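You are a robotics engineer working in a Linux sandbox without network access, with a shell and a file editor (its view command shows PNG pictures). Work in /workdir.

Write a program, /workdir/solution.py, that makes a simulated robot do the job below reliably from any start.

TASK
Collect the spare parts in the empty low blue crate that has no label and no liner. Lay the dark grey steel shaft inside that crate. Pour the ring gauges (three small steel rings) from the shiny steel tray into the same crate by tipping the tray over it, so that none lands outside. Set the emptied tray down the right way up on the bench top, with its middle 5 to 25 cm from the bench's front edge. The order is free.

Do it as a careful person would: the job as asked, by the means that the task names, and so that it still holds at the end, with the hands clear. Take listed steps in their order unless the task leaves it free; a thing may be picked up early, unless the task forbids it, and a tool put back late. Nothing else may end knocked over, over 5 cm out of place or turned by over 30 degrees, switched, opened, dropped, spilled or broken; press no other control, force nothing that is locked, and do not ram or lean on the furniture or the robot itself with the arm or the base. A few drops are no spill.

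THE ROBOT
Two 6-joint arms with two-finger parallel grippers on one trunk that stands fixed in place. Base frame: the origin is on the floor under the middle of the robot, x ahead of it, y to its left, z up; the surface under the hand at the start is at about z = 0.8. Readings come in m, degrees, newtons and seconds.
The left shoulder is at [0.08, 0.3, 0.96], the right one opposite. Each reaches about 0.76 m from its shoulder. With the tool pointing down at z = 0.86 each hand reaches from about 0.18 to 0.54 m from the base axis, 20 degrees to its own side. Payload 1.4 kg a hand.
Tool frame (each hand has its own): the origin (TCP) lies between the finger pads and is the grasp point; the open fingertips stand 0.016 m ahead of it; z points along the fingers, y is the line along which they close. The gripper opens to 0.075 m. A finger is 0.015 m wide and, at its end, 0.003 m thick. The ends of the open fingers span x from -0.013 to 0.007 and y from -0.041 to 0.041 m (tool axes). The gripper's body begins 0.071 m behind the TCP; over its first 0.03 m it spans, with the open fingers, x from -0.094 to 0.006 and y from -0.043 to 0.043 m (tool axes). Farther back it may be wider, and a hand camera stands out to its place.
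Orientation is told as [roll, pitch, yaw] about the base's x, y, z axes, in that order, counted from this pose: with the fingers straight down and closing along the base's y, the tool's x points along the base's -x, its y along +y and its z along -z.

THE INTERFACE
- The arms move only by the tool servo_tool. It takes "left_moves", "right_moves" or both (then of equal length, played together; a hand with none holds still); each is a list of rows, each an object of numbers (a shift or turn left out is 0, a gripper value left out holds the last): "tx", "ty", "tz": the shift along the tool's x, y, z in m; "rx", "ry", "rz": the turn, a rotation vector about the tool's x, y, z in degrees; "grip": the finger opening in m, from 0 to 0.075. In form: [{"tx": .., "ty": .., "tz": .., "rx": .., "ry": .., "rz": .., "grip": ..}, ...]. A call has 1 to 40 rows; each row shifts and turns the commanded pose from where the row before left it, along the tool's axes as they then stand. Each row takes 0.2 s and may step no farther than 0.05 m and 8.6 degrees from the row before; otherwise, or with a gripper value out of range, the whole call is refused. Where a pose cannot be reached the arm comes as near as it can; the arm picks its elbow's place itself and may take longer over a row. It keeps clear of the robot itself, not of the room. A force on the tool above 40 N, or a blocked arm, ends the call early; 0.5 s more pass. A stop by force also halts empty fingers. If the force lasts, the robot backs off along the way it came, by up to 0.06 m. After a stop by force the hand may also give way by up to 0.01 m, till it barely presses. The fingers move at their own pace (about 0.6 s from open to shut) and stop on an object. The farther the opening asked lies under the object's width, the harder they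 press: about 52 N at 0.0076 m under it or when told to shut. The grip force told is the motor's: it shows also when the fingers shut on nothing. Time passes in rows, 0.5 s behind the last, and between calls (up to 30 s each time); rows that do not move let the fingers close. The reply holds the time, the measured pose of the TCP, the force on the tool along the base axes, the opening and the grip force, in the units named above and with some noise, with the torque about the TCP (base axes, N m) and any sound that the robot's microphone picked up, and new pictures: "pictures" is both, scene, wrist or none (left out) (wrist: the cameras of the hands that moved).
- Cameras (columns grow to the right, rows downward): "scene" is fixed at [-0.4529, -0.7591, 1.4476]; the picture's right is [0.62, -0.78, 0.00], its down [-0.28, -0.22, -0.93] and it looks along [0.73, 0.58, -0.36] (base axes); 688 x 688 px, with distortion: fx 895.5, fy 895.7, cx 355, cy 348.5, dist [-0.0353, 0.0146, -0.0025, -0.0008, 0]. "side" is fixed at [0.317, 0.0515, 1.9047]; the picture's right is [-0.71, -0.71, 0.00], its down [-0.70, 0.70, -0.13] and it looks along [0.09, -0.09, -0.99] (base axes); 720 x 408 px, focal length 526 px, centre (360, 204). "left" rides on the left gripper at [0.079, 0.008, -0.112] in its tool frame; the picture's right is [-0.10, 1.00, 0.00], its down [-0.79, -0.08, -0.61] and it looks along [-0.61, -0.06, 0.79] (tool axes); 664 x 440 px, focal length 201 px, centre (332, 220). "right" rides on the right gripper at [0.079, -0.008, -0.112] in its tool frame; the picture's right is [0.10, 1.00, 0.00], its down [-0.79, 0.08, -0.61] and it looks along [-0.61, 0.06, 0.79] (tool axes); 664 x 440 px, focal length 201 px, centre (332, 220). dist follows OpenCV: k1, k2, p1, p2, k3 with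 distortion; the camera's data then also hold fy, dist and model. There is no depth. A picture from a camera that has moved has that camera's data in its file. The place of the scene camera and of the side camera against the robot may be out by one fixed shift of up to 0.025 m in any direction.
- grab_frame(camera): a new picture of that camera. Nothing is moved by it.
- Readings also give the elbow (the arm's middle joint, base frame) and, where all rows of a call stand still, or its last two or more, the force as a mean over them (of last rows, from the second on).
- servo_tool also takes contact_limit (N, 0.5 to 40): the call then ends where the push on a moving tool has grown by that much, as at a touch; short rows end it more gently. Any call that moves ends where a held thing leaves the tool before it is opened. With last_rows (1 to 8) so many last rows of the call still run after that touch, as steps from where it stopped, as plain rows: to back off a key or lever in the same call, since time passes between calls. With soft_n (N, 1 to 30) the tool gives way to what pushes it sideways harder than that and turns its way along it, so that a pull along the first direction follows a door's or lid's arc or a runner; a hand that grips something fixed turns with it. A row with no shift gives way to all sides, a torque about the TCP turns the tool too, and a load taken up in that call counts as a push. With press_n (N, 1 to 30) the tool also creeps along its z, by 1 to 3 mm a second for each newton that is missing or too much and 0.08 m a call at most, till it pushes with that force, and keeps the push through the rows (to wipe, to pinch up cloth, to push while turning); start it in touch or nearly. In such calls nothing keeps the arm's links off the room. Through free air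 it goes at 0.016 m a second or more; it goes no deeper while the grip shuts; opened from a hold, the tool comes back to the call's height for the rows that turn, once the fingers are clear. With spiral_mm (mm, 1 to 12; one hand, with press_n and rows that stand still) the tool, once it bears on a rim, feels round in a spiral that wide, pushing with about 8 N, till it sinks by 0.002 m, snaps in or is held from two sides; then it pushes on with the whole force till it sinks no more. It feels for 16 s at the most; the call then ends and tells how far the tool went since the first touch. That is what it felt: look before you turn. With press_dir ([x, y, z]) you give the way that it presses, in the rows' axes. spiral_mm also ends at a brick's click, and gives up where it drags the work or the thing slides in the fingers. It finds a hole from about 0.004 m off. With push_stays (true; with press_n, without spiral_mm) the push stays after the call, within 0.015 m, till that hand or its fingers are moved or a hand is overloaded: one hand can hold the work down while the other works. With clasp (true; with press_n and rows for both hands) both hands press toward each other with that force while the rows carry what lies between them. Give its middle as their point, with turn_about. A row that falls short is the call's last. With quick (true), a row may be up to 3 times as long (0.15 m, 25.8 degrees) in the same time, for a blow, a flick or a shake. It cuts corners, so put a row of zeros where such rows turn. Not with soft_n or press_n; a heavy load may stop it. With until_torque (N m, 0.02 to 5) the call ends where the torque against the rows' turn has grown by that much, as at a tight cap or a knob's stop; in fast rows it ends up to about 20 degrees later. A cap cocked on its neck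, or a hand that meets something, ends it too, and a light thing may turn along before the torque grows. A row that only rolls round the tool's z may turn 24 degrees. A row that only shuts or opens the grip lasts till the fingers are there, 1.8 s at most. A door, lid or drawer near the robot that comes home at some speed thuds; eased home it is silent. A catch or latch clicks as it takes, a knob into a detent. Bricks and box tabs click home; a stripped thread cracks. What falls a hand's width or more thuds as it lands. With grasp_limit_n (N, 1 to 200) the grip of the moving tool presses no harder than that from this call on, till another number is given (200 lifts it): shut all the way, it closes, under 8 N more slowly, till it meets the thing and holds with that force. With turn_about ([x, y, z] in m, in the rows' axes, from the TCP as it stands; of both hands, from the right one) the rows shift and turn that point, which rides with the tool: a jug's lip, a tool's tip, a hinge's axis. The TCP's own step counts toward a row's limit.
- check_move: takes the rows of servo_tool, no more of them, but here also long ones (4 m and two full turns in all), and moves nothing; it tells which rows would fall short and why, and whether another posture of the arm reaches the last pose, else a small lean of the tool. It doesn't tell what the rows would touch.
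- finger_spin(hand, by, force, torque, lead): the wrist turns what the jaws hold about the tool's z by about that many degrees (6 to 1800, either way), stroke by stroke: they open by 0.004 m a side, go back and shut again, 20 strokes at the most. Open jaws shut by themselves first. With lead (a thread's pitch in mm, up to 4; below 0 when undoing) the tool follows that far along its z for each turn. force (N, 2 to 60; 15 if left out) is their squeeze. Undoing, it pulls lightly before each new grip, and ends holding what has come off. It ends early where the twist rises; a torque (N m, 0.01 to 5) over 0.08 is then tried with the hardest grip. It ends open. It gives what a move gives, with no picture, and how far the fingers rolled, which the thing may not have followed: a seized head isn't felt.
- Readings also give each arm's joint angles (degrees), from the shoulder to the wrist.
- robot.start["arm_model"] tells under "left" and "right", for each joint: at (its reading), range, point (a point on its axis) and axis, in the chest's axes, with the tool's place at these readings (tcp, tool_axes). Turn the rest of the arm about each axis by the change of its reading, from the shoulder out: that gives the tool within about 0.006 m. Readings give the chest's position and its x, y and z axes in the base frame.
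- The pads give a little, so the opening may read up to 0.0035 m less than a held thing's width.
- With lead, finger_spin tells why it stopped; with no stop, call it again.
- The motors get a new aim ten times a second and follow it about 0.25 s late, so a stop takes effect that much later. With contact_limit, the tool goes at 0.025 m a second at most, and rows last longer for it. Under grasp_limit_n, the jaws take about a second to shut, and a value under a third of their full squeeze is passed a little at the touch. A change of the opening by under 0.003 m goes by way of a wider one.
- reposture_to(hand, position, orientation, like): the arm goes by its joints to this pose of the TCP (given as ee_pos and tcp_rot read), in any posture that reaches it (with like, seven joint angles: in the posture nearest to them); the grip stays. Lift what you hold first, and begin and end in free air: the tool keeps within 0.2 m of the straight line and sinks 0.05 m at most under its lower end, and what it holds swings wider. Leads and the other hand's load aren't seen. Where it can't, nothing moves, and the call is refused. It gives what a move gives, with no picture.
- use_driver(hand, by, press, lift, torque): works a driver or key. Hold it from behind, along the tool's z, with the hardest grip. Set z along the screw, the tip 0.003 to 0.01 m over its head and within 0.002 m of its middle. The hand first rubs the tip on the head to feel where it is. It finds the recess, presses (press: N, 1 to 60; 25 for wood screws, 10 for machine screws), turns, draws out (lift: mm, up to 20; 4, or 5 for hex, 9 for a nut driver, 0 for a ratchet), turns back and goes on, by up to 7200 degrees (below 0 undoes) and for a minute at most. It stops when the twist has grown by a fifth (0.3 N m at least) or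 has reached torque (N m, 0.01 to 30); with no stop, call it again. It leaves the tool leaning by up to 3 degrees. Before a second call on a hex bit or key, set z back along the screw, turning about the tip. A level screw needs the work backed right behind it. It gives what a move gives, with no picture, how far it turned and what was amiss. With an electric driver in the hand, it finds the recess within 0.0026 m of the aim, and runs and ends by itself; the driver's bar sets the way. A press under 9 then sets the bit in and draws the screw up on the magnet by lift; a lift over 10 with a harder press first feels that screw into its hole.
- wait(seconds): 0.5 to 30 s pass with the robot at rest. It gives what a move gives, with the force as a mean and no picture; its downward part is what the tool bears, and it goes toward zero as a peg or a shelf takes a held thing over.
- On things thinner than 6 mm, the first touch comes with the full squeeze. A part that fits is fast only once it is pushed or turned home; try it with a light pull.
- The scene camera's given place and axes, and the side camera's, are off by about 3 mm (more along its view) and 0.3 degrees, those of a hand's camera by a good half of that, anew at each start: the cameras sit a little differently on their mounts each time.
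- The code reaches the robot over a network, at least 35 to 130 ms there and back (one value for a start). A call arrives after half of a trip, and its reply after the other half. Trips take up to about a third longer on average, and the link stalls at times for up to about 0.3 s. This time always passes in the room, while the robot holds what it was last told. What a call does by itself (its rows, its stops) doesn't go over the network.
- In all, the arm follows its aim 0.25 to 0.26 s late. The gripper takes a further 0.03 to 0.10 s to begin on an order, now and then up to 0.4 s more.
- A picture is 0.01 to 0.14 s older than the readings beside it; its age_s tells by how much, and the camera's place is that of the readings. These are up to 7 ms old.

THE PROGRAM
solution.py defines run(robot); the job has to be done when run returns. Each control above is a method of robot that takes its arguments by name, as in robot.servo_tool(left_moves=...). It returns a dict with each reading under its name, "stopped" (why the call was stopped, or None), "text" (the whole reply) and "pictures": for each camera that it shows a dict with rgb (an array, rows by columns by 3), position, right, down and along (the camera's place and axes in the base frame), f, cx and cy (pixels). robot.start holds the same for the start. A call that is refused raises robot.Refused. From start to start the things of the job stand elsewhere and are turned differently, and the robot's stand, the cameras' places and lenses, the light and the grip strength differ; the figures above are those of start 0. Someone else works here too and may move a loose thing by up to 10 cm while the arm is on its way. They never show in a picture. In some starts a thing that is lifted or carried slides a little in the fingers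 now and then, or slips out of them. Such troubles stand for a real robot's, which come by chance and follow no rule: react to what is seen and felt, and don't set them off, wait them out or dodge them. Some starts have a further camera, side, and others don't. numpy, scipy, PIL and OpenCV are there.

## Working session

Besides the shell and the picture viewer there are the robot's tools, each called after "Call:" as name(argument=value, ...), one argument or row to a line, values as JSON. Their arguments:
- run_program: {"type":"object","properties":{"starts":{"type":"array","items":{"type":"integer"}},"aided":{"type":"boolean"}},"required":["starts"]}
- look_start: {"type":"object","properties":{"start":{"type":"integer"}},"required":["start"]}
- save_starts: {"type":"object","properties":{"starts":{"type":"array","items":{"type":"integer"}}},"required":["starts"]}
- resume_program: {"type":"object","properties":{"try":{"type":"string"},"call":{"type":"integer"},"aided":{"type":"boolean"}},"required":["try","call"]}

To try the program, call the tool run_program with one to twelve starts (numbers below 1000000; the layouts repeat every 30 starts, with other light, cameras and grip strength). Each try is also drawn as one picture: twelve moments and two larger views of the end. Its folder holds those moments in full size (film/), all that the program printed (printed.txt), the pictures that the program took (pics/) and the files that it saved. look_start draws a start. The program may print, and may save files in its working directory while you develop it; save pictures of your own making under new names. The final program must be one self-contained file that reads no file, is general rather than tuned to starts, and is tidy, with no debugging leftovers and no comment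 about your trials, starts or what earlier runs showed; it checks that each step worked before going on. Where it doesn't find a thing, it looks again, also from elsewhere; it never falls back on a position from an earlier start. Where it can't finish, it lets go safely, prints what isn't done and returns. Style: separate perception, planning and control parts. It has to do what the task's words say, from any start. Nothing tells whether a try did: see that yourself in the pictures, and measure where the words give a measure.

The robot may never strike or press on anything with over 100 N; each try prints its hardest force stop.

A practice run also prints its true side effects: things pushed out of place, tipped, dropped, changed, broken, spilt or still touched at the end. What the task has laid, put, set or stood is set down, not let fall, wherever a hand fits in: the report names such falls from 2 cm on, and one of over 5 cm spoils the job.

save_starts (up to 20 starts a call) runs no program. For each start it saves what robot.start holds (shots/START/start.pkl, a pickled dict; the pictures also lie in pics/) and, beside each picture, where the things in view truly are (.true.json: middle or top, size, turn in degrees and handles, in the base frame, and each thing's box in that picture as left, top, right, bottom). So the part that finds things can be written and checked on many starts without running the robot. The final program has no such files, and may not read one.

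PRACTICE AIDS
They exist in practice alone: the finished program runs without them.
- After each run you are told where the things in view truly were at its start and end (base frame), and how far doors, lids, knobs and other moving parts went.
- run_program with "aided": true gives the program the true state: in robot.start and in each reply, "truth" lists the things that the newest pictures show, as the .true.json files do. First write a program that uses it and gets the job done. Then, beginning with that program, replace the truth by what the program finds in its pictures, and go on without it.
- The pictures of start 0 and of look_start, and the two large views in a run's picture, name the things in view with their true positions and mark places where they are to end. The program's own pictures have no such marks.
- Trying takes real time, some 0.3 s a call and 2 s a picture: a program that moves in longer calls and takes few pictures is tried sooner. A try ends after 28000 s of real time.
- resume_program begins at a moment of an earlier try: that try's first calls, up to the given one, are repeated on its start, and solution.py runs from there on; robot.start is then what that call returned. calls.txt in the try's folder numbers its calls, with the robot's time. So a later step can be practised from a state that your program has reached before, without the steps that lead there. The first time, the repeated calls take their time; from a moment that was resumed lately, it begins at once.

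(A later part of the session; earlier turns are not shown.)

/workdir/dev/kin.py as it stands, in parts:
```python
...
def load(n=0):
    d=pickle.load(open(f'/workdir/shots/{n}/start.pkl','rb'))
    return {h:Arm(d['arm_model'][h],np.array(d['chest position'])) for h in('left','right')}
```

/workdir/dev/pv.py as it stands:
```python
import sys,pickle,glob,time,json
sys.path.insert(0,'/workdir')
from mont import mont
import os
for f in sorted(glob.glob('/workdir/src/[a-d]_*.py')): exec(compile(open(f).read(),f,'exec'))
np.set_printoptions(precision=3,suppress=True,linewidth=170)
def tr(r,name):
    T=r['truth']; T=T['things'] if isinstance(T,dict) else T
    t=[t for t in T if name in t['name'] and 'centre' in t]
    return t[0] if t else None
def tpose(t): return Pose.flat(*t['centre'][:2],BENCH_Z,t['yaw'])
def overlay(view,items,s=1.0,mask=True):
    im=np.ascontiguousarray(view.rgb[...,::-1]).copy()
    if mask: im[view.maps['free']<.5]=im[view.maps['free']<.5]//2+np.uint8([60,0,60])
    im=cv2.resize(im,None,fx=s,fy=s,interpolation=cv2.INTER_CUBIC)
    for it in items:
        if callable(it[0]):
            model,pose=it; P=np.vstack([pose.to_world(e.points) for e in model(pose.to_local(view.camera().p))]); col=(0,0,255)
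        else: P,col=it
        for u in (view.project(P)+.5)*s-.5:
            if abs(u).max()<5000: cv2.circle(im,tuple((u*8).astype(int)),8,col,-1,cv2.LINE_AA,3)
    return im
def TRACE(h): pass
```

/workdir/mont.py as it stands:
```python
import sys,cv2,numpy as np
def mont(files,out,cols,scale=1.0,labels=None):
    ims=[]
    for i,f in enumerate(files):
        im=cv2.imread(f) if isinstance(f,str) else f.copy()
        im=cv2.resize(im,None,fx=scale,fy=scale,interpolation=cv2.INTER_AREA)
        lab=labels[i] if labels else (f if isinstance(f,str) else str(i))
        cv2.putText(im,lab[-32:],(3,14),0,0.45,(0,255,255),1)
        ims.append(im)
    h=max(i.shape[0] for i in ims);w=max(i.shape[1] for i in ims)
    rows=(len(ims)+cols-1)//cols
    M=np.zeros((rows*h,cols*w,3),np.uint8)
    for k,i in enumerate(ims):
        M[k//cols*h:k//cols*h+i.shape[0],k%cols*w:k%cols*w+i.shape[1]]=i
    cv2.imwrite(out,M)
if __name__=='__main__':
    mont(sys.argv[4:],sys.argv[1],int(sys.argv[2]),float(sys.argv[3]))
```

Call:
run_program(
  starts=[60,62,74],
)

```text
start 60: the program ran to its end; ended at 122 s after 80 calls; force stops 0; side effects: none; picture: runs/008_start60/film.png
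truly, at the start (base frame, m): dark steel shaft middle [0.445, 0.324, 0.805], turned -1.0 degrees; empty low crate top [0.475, 0.05, 0.814], turned 0.0 degrees; steel wash tray middle [0.47, -0.27, 0.822], turned 0.0 degrees; empty low crate middle [0.475, 0.05, 0.837], turned 0.0 degrees; 12 mm GO ring gauge middle [0.378, -0.27, 0.809], turned -90.0 degrees; 6 mm GO ring gauge middle [0.47, -0.27, 0.809], turned -90.0 degrees; 5 mm GO ring gauge middle [0.424, -0.27, 0.809], turned -90.0 degrees; front of the inspection bench top [0.465, -0.5, 0.8], turned -90.0 degrees; 8 mm GO ring gauge middle [0.635, -0.235, 0.805], turned -103.0 degrees; left bench drawer middle [0.493, 0.23, 0.652], slid to 0.0 (shut 0.0, open 0.34); 10 mm GO ring gauge middle [0.635, -0.155, 0.805], turned -78.0 degrees; dial needle middle [0.664, -0.43, 0.931], turned to -0.1 degrees (shut 0.0, open 576.0); dial plunger middle [0.675, -0.43, 0.874], slid to -0.0 (shut 0.0, open 0.008); steel shaft middle [0.706, 0.351, 0.819], turned -90.0 degrees; dial arm middle [0.688, -0.434, 0.925], turned to -0.0 degrees (shut 0.0, open 100.0); steel shaft middle [0.716, 0.351, 0.819], turned -90.0 degrees
truly, at the end (base frame, m): dark steel shaft middle [0.386, 0.058, 0.819], turned -90.0 degrees; empty low crate top [0.475, 0.05, 0.814], turned 0.0 degrees; steel wash tray middle [0.446, -0.39, 0.822], turned -74.0 degrees; empty low crate middle [0.475, 0.05, 0.837], turned 0.0 degrees; 12 mm GO ring gauge middle [0.443, 0.018, 0.819], turned -66.0 degrees; 6 mm GO ring gauge middle [0.545, 0.09, 0.819], turned 85.0 degrees; 5 mm GO ring gauge middle [0.415, 0.062, 0.819], turned 17.0 degrees; front of the inspection bench top [0.465, -0.5, 0.8], turned -90.0 degrees; 8 mm GO ring gauge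 middle [0.638, -0.235, 0.805], turned -104.0 degrees; 10 mm GO ring gauge middle [0.635, -0.155, 0.805], turned -78.0 degrees; left bench drawer middle [0.493, 0.23, 0.652], slid to 0.0 (shut 0.0, open 0.34); dial arm middle [0.688, -0.434, 0.925], turned to -0.0 degrees (shut 0.0, open 100.0)
truly, parts that move: left bench drawer slides from 0 (shut) to 340 (open) mm: 0 at the start, 0 to 0 on the way, 0 at the end; dial needle turns from 0 (shut) to 576 (open) degrees: -0.1 at the start, -0.1 to -0.1 on the way, -0.1 at the end; dial plunger slides from 0 (shut) to 8 (open) mm: -0 at the start, -0 to -0 on the way, -0 at the end; dial arm turns from 0 (shut) to 100 (open) degrees: -0 at the start, -0 to -0 on the way, -0 at the end; lid of the gauge case turns from 0 (shut) to 105 (open) degrees: -0 at the start, -0 to -0 on the way, -0 at the end; sliding jaw of the caliper slides from 0 (shut) to 130 (open) mm: 20 at the start, 20 to 20 on the way, 20 at the end

start 62: the program ran to its end; ended at 130 s after 84 calls; force stops 0; side effects: none; picture: runs/008_start62/film.png
truly, at the start (base frame, m): dark steel shaft middle [0.469, 0.395, 0.805], turned -76.0 degrees; empty low crate top [0.525, 0.0, 0.814], turned 0.0 degrees; steel wash tray middle [0.52, -0.32, 0.822], turned 0.0 degrees; empty low crate middle [0.525, 0.0, 0.837], turned 0.0 degrees; 12 mm GO ring gauge middle [0.428, -0.32, 0.809], turned -90.0 degrees; 6 mm GO ring gauge middle [0.52, -0.32, 0.809], turned -90.0 degrees; 5 mm GO ring gauge middle [0.474, -0.32, 0.809], turned -90.0 degrees; front of the inspection bench top [0.515, -0.55, 0.8], turned -90.0 degrees; 8 mm GO ring gauge middle [0.685, -0.285, 0.805], turned -103.0 degrees; 10 mm GO ring gauge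 middle [0.685, -0.205, 0.805], turned -78.0 degrees; dial plunger middle [0.725, -0.48, 0.874], slid to -0.0 (shut 0.0, open 0.008); dial arm middle [0.738, -0.484, 0.925], turned to -0.0 degrees (shut 0.0, open 100.0); lid of the gauge case middle [0.829, -0.25, 0.824], turned to -0.0 degrees (shut 0.0, open 105.0); wooden gauge case middle [0.83, -0.25, 0.81], turned -90.0 degrees
truly, at the end (base frame, m): dark steel shaft middle [0.458, -0.001, 0.819], turned 81.0 degrees; empty low crate top [0.525, 0.0, 0.814], turned 0.0 degrees; steel wash tray middle [0.5, -0.421, 0.822], turned -75.0 degrees; empty low crate middle [0.525, 0.0, 0.837], turned 0.0 degrees; 12 mm GO ring gauge middle [0.607, -0.17, 0.829], turned -71.0 degrees; 6 mm GO ring gauge middle [0.495, 0.079, 0.819], turned 16.0 degrees; 5 mm GO ring gauge middle [0.525, 0.059, 0.819], turned -78.0 degrees; front of the inspection bench top [0.515, -0.55, 0.8], turned -90.0 degrees; 10 mm GO ring gauge middle [0.685, -0.205, 0.805], turned -78.0 degrees; 8 mm GO ring gauge middle [0.686, -0.285, 0.805], turned -103.0 degrees
truly, parts that move: dial plunger slides from 0 (shut) to 8 (open) mm: -0 at the start, -0 to -0 on the way, -0 at the end; dial arm turns from 0 (shut) to 100 (open) degrees: -0 at the start, -0 to -0 on the way, -0 at the end; lid of the gauge case turns from 0 (shut) to 105 (open) degrees: -0 at the start, -0 to -0 on the way, -0 at the end; left bench drawer slides from 0 (shut) to 340 (open) mm: 0 at the start, 0 to 0 on the way, 0 at the end; dial needle turns from 0 (shut) to 576 (open) degrees: -0.1 at the start, -0.1 to -0.1 on the way, -0.1 at the end; sliding jaw of the caliper slides from 0 (shut) to 130 (open) mm: 20 at the start, 20 to 20 on the way, 20 at the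 end

start 74: the program ran to its end; ended at 120 s after 82 calls; force stops 0; side effects: none; picture: runs/008_start74/film.png
truly, at the start (base frame, m): dark steel shaft middle [0.418, 0.187, 0.805], turned -4.0 degrees; empty low crate top [0.475, -0.05, 0.814], turned 0.0 degrees; steel wash tray middle [0.47, -0.37, 0.822], turned 0.0 degrees; empty low crate middle [0.475, -0.05, 0.837], turned 0.0 degrees; 12 mm GO ring gauge middle [0.378, -0.37, 0.809], turned -90.0 degrees; 6 mm GO ring gauge middle [0.47, -0.37, 0.809], turned -90.0 degrees; 5 mm GO ring gauge middle [0.424, -0.37, 0.809], turned -90.0 degrees; front of the inspection bench top [0.465, -0.6, 0.8], turned -90.0 degrees; 8 mm GO ring gauge middle [0.635, -0.335, 0.805], turned -103.0 degrees; 10 mm GO ring gauge middle [0.635, -0.255, 0.805], turned -78.0 degrees; steel shaft middle [0.675, 0.252, 0.819], turned -90.0 degrees; steel shaft middle [0.686, 0.25, 0.819], turned -90.0 degrees; left bench drawer middle [0.493, 0.13, 0.652], slid to 0.0 (shut 0.0, open 0.34); steel shaft middle [0.696, 0.248, 0.819], turned -90.0 degrees; steel shaft middle [0.706, 0.251, 0.819], turned -90.0 degrees; steel shaft middle [0.716, 0.251, 0.819], turned -90.0 degrees
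truly, at the end (base frame, m): dark steel shaft middle [0.446, -0.023, 0.819], turned -90.0 degrees; empty low crate top [0.475, -0.05, 0.814], turned 0.0 degrees; steel wash tray middle [0.452, -0.482, 0.822], turned -75.0 degrees; empty low crate middle [0.475, -0.05, 0.837], turned 0.0 degrees; 12 mm GO ring gauge middle [0.418, -0.091, 0.819], turned -43.0 degrees; 6 mm GO ring gauge middle [0.417, -0.057, 0.819], turned -94.0 degrees; 5 mm GO ring gauge middle [0.393, -0.035, 0.819], turned -42.0 degrees; front of the inspection bench top [0.465, -0.6, 0.8], turned -90.0 degrees; 10 mm GO ring gauge middle [0.635, -0.255, 0.805], turned -78.0 degrees; 8 mm GO ring gauge middle [0.638, -0.335, 0.805], turned -105.0 degrees; steel shaft middle [0.675, 0.252, 0.819], turned -90.0 degrees; steel shaft middle [0.686, 0.25, 0.819], turned -90.0 degrees; left bench drawer middle [0.493, 0.13, 0.652], slid to 0.0 (shut 0.0, open 0.34); steel shaft middle [0.696, 0.248, 0.819], turned -90.0 degrees
truly, parts that move: left bench drawer slides from 0 (shut) to 340 (open) mm: 0 at the start, 0 to 0 on the way, 0 at the end; dial needle turns from 0 (shut) to 576 (open) degrees: -0.1 at the start, -0.1 to -0.1 on the way, -0.1 at the end; dial plunger slides from 0 (shut) to 8 (open) mm: -0 at the start, -0 to -0 on the way, -0 at the end; dial arm turns from 0 (shut) to 100 (open) degrees: -0 at the start, -0 to -0 on the way, -0 at the end; lid of the gauge case turns from 0 (shut) to 105 (open) degrees: -0 at the start, -0 to -0 on the way, -0 at the end; sliding jaw of the caliper slides from 0 (shut) to 130 (open) mm: 20 at the start, 20 to 20 on the way, 20 at the end
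```

View /workdir/runs/008_start62/film.png

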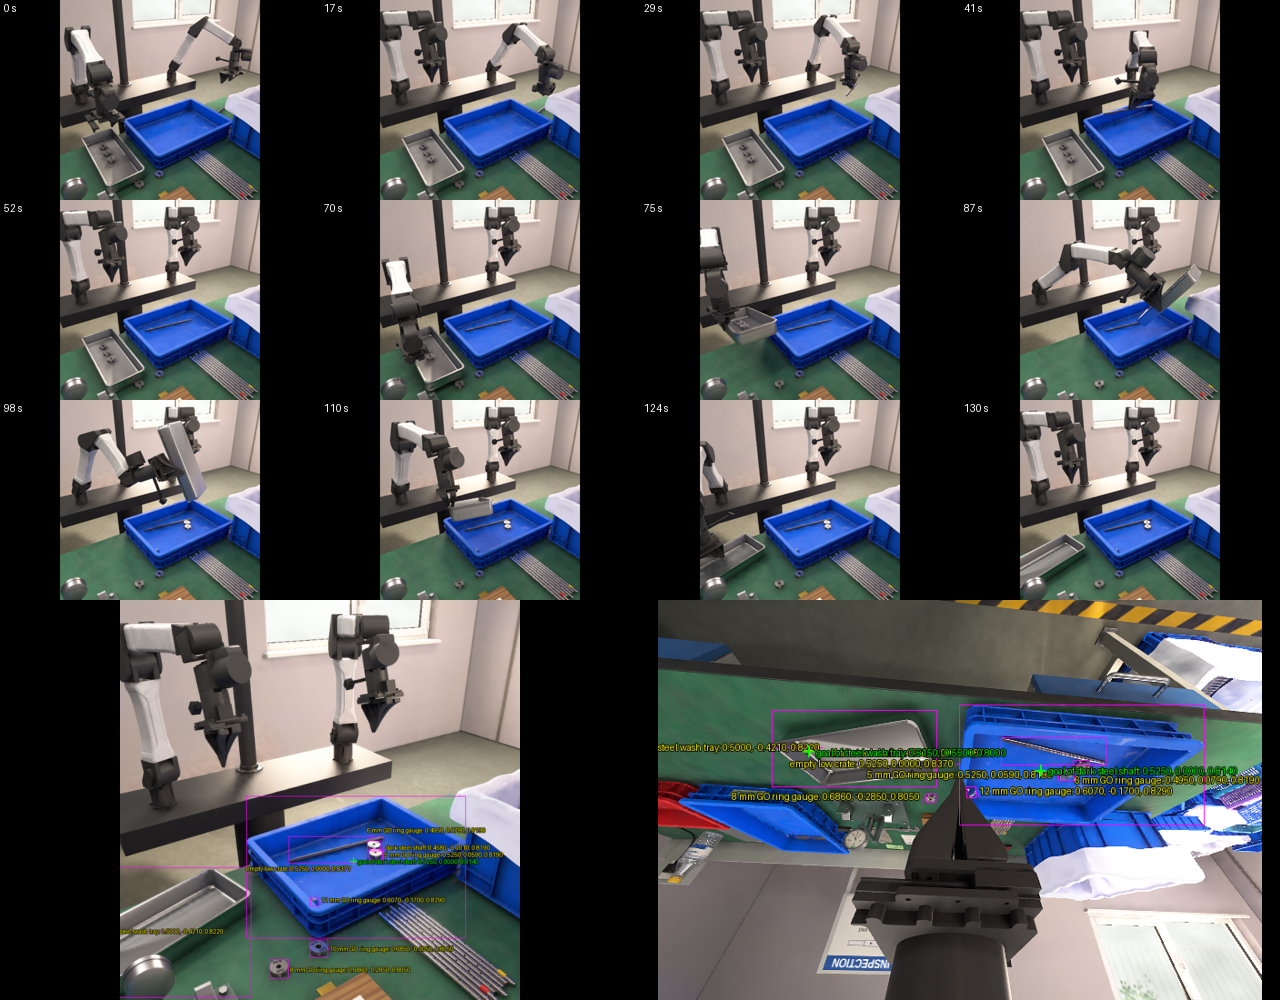

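```bash
cd /workdir; sed -e 's/ F=\[[^]]*\]//' -e 's/  */ /g' runs/008_start62/trace.txt | cut -c1-170 | awk 'NR>7'
```

```text
t=17.2 l p=[0.477 0.38 0.888] z=[-0.04 0.17 -0.98] lag=[ 0 -3 2] op=0.0361 q=[-1, 37, 78, 64, 99, -79] 
t=18.1 l p=[0.477 0.38 0.888] z=[-0.04 0.17 -0.98] lag=[ 0 -3 2] op=0.0361 q=[-1, 37, 78, 64, 99, -79] 
# shaft [0.471 0.388 0.805] -76.40009276463931
t=20.9 l p=[0.474 0.386 0.845] z=[-0.03 0.17 -0.99] lag=[ 2 -1 5] op=0.0361 q=[-2, 40, 85, 55, 101, -79] 
t=22.3 l p=[0.472 0.388 0.821] z=[-0.04 0.17 -0.98] lag=[ 3 -2 12] op=0.0361 q=[-2, 42, 87, 52, 101, -79] 
t=23.7 l p=[0.464 0.386 0.821] z=[-0.07 0.17 -0.98] lag=[-4 -4 12] op=0.0092 q=[-2, 42, 87, 53, 101, -79] 
# grasp [0.471 0.389 0.818]
t=25.1 l p=[0.464 0.385 0.83 ] z=[-0.09 0.17 -0.98] lag=[ -7 0 -13] op=0.0092 q=[-2, 42, 85, 56, 101, -79] 
t=26.9 l p=[0.405 0.368 0.918] z=[-0.02 0.17 -0.99] lag=[ 2 1 -5] op=0.0092 q=[1, 20, 98, 62, 101, -76] 
t=28.7 l p=[0.406 0.331 0.921] z=[ 0.01 0.13 -0.99] lag=[-3 0 -3] op=0.0092 q=[5, 22, 95, 63, 99, -56] 
t=29.9 l p=[0.419 0.295 0.919] z=[ 0.02 0.09 -1. ] lag=[ 0 1 -1] op=0.0092 q=[8, 27, 86, 66, 97, -38] 
t=31.1 l p=[0.421 0.259 0.918] z=[ 0.02 0.04 -1. ] lag=[-1 3 -1] op=0.0092 q=[11, 30, 82, 68, 94, -20] 
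t=32.4 l p=[0.417 0.223 0.926] z=[ 0.03 0.01 -1. ] lag=[-1 2 -3] op=0.0092 q=[14, 31, 78, 71, 92, -2] 
t=33.6 l p=[0.434 0.185 0.938] z=[ 0.04 -0.03 -1. ] lag=[ 1 2 -2] op=0.0092 q=[16, 36, 67, 76, 90, 16] 
t=34.8 l p=[0.439 0.149 0.938] z=[ 0.03 -0.06 -1. ] lag=[ 1 3 -1] op=0.0092 q=[18, 39, 62, 78, 88, 34] 
t=36.0 l p=[0.442 0.113 0.936] z=[ 0.02 -0.08 -1. ] lag=[ 0 5 -2] op=0.0092 q=[20, 42, 59, 78, 86, 52] 
t=37.3 l p=[0.449 0.075 0.938] z=[ 0.01 -0.12 -0.99] lag=[ 1 5 -1] op=0.0092 q=[22, 44, 55, 80, 84, 70] 
t=38.6 l p=[0.455 0.038 0.927] z=[-0.01 -0.15 -0.99] lag=[ 1 5 -1] op=0.0092 q=[25, 47, 53, 79, 81, 88] 
t=39.8 l p=[0.457 0.002 0.916] z=[-0.04 -0.16 -0.99] lag=[-1 6 -2] op=0.0092 q=[28, 50, 52, 77, 79, 107] 
t=40.6 l p=[0.457 0.002 0.916] z=[-0.04 -0.16 -0.99] lag=[-2 6 -2] op=0.0092 q=[29, 50, 52, 77, 79, 107] 
t=42.4 l p=[ 0.463 -0.001 0.858] z=[-0.03 -0.19 -0.98] lag=[1 3 4] op=0.0092 q=[29, 51, 62, 64, 80, 107] 
t=43.2 l p=[0.461 0.001 0.85 ] z=[-0.04 -0.17 -0.99] lag=[1 3 1] op=0.0092 q=[29, 51, 63, 64, 81, 107] 
t=44.8 l p=[0.46 0. 0.83] z=[-0.03 -0.17 -0.98] lag=[ 1 1 12] op=0.0092 q=[29, 52, 66, 59, 81, 107] 
# place [0.46 0.002 0.832]
t=46.6 l p=[0.457 0.002 0.831] z=[-0.05 -0.17 -0.98] lag=[-2 3 12] op=0.0297 q=[29, 52, 66, 60, 81, 107] 
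t=48.5 l p=[0.46 0.001 0.91 ] z=[-0.04 -0.17 -0.98] lag=[ 0 2 -5] op=0.0304 q=[29, 50, 51, 77, 81, 107] 
t=52.3 l p=[0.322 0.207 1.054] z=[ 0.29 -0.01 -0.96] lag=[ 3 -2 0] op=0.0 q=[21, -2, 89, 77, 96, 19] 
t=53.1 r p=[ 0.321 -0.21 1.051] z=[ 0.28 -0. -0.96] lag=[-1 1 -1] op=0.0002 q=[19, -3, 90, 76, 95, 19] 
t=53.9 l p=[0.321 0.207 1.054] z=[ 0.29 -0.01 -0.96] lag=[ 2 -2 0] op=0.0 q=[21, -2, 89, 77, 96, 19] 
t=54.8 r p=[ 0.321 -0.21 1.051] z=[ 0.28 -0. -0.96] lag=[-1 1 -1] op=0.0002 q=[19, -3, 90, 76, 95, 19] 
# survey [(array([0.521, 0.004, 0.8 ]), np.float64(-0.9)), (array([ 0.514, -0.317, 0.8 ]), np.float64(0.1)), (array([0.463, 0.002, 0.819]), np.float64(79.3))] [ 1.881 0.8
t=62.6 r p=[ 0.474 -0.382 0.887] z=[-0.09 -0.01 -1. ] lag=[0 1 3] op=0.0401 q=[-10, 54, 48, 83, 91, -9] 
t=63.4 r p=[ 0.475 -0.382 0.888] z=[-0.09 -0.01 -1. ] lag=[0 1 3] op=0.0401 q=[-10, 54, 48, 83, 91, -9] 
# tray [ 0.515 -0.32 0.8 ] 0.22200842102384974
t=64.9 r p=[ 0.485 -0.384 0.846] z=[-0.1 -0. -0.99] lag=[0 0 6] op=0.0401 q=[-10, 59, 49, 77, 91, -9] 
t=66.2 r p=[ 0.486 -0.383 0.823] z=[-0.11 0. -0.99] lag=[1 0 6] op=0.0401 q=[-10, 60, 51, 74, 90, -9] 
t=67.6 r p=[ 0.486 -0.384 0.823] z=[-0.11 0. -0.99] lag=[1 0 6] op=0.0028 q=[-10, 60, 51, 74, 90, -9] 
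# grasp [ 0.485 -0.383 0.823] [-0.032 0.064 0.02 ] [-0.105 -0. -0.995]
t=69.7 r p=[ 0.486 -0.386 0.84 ] z=[-0.11 -0.01 -0.99] lag=[ 1 -2 -9] op=0.0028 q=[-10, 60, 47, 78, 91, -9] 
t=71.2 r p=[ 0.483 -0.385 0.867] z=[-0.06 -0.01 -1. ] lag=[ 2 -4 -19] op=0.0028 q=[-10, 54, 53, 76, 91, -9] 
t=73.1 r p=[ 0.475 -0.382 0.916] z=[ 0.05 -0. -1. ] lag=[ -1 -4 -20] op=0.0028 q=[-11, 42, 61, 73, 89, -9] 
t=74.5 r p=[ 0.468 -0.384 0.958] z=[ 0.17 0. -0.98] lag=[ -4 -4 -19] op=0.0028 q=[-12, 33, 66, 70, 87, -10] 
t=75.3 r p=[ 0.468 -0.384 0.958] z=[ 0.17 0. -0.98] lag=[ -4 -4 -19] op=0.0028 q=[-12, 33, 66, 70, 87, -10] 
# crate not confirmed
t=77.0 r p=[ 0.477 -0.329 0.964] z=[ 0.21 0.02 -0.98] lag=[ -5 -7 -20] op=0.0028 q=[-4, 32, 68, 68, 87, -8] 
t=78.4 r p=[ 0.485 -0.268 0.972] z=[ 0.24 0.03 -0.97] lag=[ -8 -6 -20] op=0.0028 q=[4, 31, 66, 68, 89, -4] 
t=79.6 r p=[ 0.5 -0.213 0.986] z=[ 0.31 0.07 -0.95] lag=[ -5 -8 -13] op=0.0028 q=[11, 33, 60, 67, 89, -2] 
t=80.8 r p=[ 0.51 -0.156 0.984] z=[ 0.31 0.09 -0.94] lag=[ -4 -9 -14] op=0.0028 q=[18, 39, 51, 70, 90, 0] 
t=82.0 r p=[ 0.52 -0.098 0.98 ] z=[ 0.33 0.14 -0.93] lag=[ -3 -9 -16] op=0.0028 q=[23, 48, 38, 73, 90, 1] 
t=83.5 r p=[ 0.525 -0.045 0.954] z=[ 0.35 0.22 -0.91] lag=[ -9 -14 -2] op=0.003 q=[28, 51, 39, 65, 88, 1] 
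t=85.2 r p=[ 0.576 -0.014 0.944] z=[ 0.52 0.27 -0.81] lag=[-11 -13 -29] op=0.0029 q=[29, 54, 39, 50, 91, 1] 
# tilt 42 lip [-0.07 -0.016 0.075]
t=86.9 r p=[0.626 0.014 0.986] z=[ 0.69 0.38 -0.61] lag=[-10 -9 -41] op=0.0029 q=[29, 55, 37, 35, 89, 1] 
# tilt 58 lip [0.001 0.023 0.09 ]
t=88.3 r p=[0.652 0.027 1. ] z=[ 0.78 0.43 -0.45] lag=[ -7 -6 -71] op=0.0029 q=[28, 53, 45, 18, 89, 1] 
# tilt 69 lip [0.043 0.046 0.091]
t=89.7 r p=[0.629 0.013 1.025] z=[ 0.85 0.48 -0.22] lag=[ -4 -4 -74] op=0.0029 q=[28, 37, 79, -14, 89, 1] 
# tilt 83 lip [0.044 0.047 0.103]
t=90.9 r p=[0.614 0.003 1.018] z=[ 0.87 0.49 -0.04] lag=[ 1 -2 -77] op=0.0029 q=[28, 34, 96, -38, 88, 2] 
# tilt 93 lip [0.048 0.048 0.092]
t=92.2 r p=[ 0.598 -0.004 1.021] z=[0.87 0.48 0.1 ] lag=[ 5 1 -76] op=0.0029 q=[28, 33, 105, -55, 89, 2] 
# tilt 102 lip [0.048 0.05 0.094]
t=93.2 r p=[ 0.586 -0.011 1.039] z=[0.85 0.47 0.25] lag=[ 7 3 -55] op=0.0029 q=[28, 33, 110, -69, 89, 2] 
# tilt 111 lip [0.053 0.053 0.115]
t=94.0 r p=[ 0.575 -0.017 1.058] z=[0.82 0.45 0.35] lag=[ 8 5 -44] op=0.0029 q=[28, 33, 113, -78, 89, 3] heard: thud, thud
# tilt 116 lip [0.053 0.055 0.137]
t=95.2 r p=[ 0.563 -0.024 1.11 ] z=[0.79 0.43 0.43] lag=[ 9 5 -36] op=0.0029 q=[28, 27, 114, -77, 89, 2] 
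# tilt 121 lip [0.05 0.052 0.193]
t=96.3 r p=[ 0.554 -0.029 1.143] z=[0.77 0.42 0.47] lag=[ 10 6 -42] op=0.0029 q=[28, 23, 114, -76, 89, 2] 
# tilt 124 lip [0.047 0.049 0.227]
t=97.1 l p=[0.321 0.208 1.054] z=[ 0.28 -0.04 -0.96] lag=[ 1 -1 0] op=0.0 q=[20, -3, 90, 77, 96, 19] 
t=98.1 r p=[ 0.563 -0.025 1.114] z=[0.79 0.44 0.42] lag=[ 5 2 -33] op=0.0029 q=[28, 26, 114, -76, 89, 2] 
t=99.5 r p=[ 0.586 -0.011 1.017] z=[0.86 0.47 0.2 ] lag=[ -1 -2 -37] op=0.0029 q=[28, 35, 111, -68, 90, 1] 
t=100.8 r p=[0.615 0.004 1.015] z=[ 0.88 0.48 -0.05] lag=[ -3 -3 -44] op=0.0029 q=[28, 35, 95, -38, 89, 1] 
t=102.4 r p=[0.653 0.024 1.036] z=[ 0.81 0.43 -0.4 ] lag=[ -7 -7 -34] op=0.0029 q=[28, 50, 44, 18, 90, 2] 
t=104.0 r p=[ 0.586 -0.012 0.977] z=[ 0.58 0.31 -0.75] lag=[ -8 -8 -16] op=0.0029 q=[28, 51, 39, 47, 90, 2] 
# place [ 0.503 -0.429 0.8 ] -75.0
t=106.1 r p=[ 0.566 -0.06 0.961] z=[ 0.54 0.2 -0.82] lag=[-10 -7 -29] op=0.0029 q=[25, 44, 53, 47, 93, 10] 
t=107.3 r p=[ 0.548 -0.109 0.972] z=[ 0.53 0.13 -0.84] lag=[ -9 -5 -27] op=0.0029 q=[21, 36, 64, 47, 94, 19] 
t=108.5 r p=[ 0.529 -0.158 0.972] z=[ 0.48 0.04 -0.88] lag=[ -9 -4 -23] op=0.0029 q=[16, 31, 70, 50, 96, 28] 
t=109.8 r p=[ 0.508 -0.208 0.989] z=[ 0.41 -0.04 -0.91] lag=[ -9 -3 -19] op=0.0029 q=[11, 27, 70, 58, 97, 35] 
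t=111.1 r p=[ 0.491 -0.257 0.984] z=[ 0.33 -0.1 -0.94] lag=[ -7 -1 -18] op=0.0029 q=[4, 24, 74, 61, 98, 42] 
t=112.3 r p=[ 0.47 -0.306 0.973] z=[ 0.24 -0.15 -0.96] lag=[ -7 0 -16] op=0.0029 q=[-2, 23, 79, 63, 98, 48] 
t=113.5 r p=[ 0.449 -0.356 0.971] z=[ 0.15 -0.17 -0.97] lag=[ -8 1 -14] op=0.0029 q=[-10, 22, 80, 66, 99, 53] 
t=114.8 r p=[ 0.431 -0.405 0.965] z=[ 0.07 -0.19 -0.98] lag=[-8 2 -4] op=0.0029 q=[-17, 22, 81, 69, 100, 59] 
t=116.2 r p=[ 0.432 -0.411 0.918] z=[ 0.01 -0.08 -1. ] lag=[-8 2 -4] op=0.0029 q=[-20, 29, 82, 66, 95, 57] 
t=117.4 r p=[ 0.434 -0.416 0.876] z=[-0. 0.03 -1. ] lag=[-8 1 -5] op=0.0029 q=[-23, 35, 84, 62, 89, 53] 
t=118.6 r p=[ 0.434 -0.417 0.848] z=[-0.02 0.09 -1. ] lag=[-7 1 0] op=0.0029 q=[-24, 39, 84, 59, 86, 52] 
t=119.5 r p=[ 0.434 -0.417 0.848] z=[-0.02 0.09 -1. ] lag=[-7 1 0] op=0.0029 q=[-24, 39, 84, 59, 86, 52] 
# crate not confirmed
t=121.3 r p=[ 0.435 -0.417 0.83 ] z=[-0.02 0.09 -1. ] lag=[ 2 0 15] op=0.0029 q=[-24, 41, 86, 56, 86, 52] 
# down [ 0.433 -0.416 0.823]
t=123.6 r p=[ 0.435 -0.416 0.831] z=[-0.02 0.09 -1. ] lag=[ 1 0 16] op=0.0399 q=[-24, 40, 86, 56, 86, 52] 
t=125.0 r p=[ 0.431 -0.415 0.877] z=[-0.04 0.1 -0.99] lag=[-2 1 -7] op=0.0399 q=[-24, 38, 80, 66, 86, 52] 
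t=125.9 l p=[0.319 0.213 1.053] z=[ 0.28 -0.01 -0.96] lag=[2 0 3] op=0.0 q=[21, -3, 90, 77, 98, 19] 
t=128.6 r p=[ 0.32 -0.21 1.051] z=[ 0.28 0.01 -0.96] lag=[ 1 0 -4] op=0.0002 q=[18, -4, 91, 76, 94, 19] 
t=129.5 l p=[0.319 0.213 1.052] z=[ 0.28 0. -0.96] lag=[1 1 2] op=0.0 q=[21, -3, 90, 77, 98, 19] 
t=130.3 r p=[ 0.32 -0.21 1.051] z=[ 0.28 0.01 -0.96] lag=[ 1 0 -4] op=0.0002 q=[18, -4, 91, 75, 94, 19] 
# survey [(array([0.52 , 0.003, 0.8 ]), np.float64(-0.9)), (array([ 0.492, -0.419, 0.8 ]), np.float64(-75.7)), (array([0.458, 0. , 0.819]), np.float64(79.8))] [ 1.761 0.8
```

```bash
cd /workdir/dev; cat > s6.py <<'EOF'
from pv import *
ims=[]
for st in (60,62,74):
    log=pickle.load(open(f'/workdir/runs/008_start{st}/log.pkl','rb'))
    print([(n[0],round(r['time_s'])) for n,b,r in log])
    for k in (-5,-3,-2,-1): 
        n,b,r=log[k]; ims.append(r['pictures'][n]['rgb'][:300,40:640,::-1])
mont(ims,'/workdir/v/a.png',4,0.8)
EOF
python3 s6.py
```

```text
[('l', 6), ('r', 7), ('l', 16), ('l', 32), ('l', 44), ('r', 44), ('r', 53), ('r', 67), ('l', 90), ('r', 111), ('l', 121), ('r', 122)]
[('l', 7), ('r', 8), ('l', 18), ('l', 41), ('l', 54), ('r', 55), ('r', 63), ('r', 75), ('l', 97), ('r', 120), ('l', 130), ('r', 130)]
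[('l', 6), ('r', 6), ('l', 15), ('l', 31), ('l', 45), ('r', 46), ('r', 55), ('r', 67), ('l', 88), ('r', 109), ('l', 119), ('r', 120)]
```

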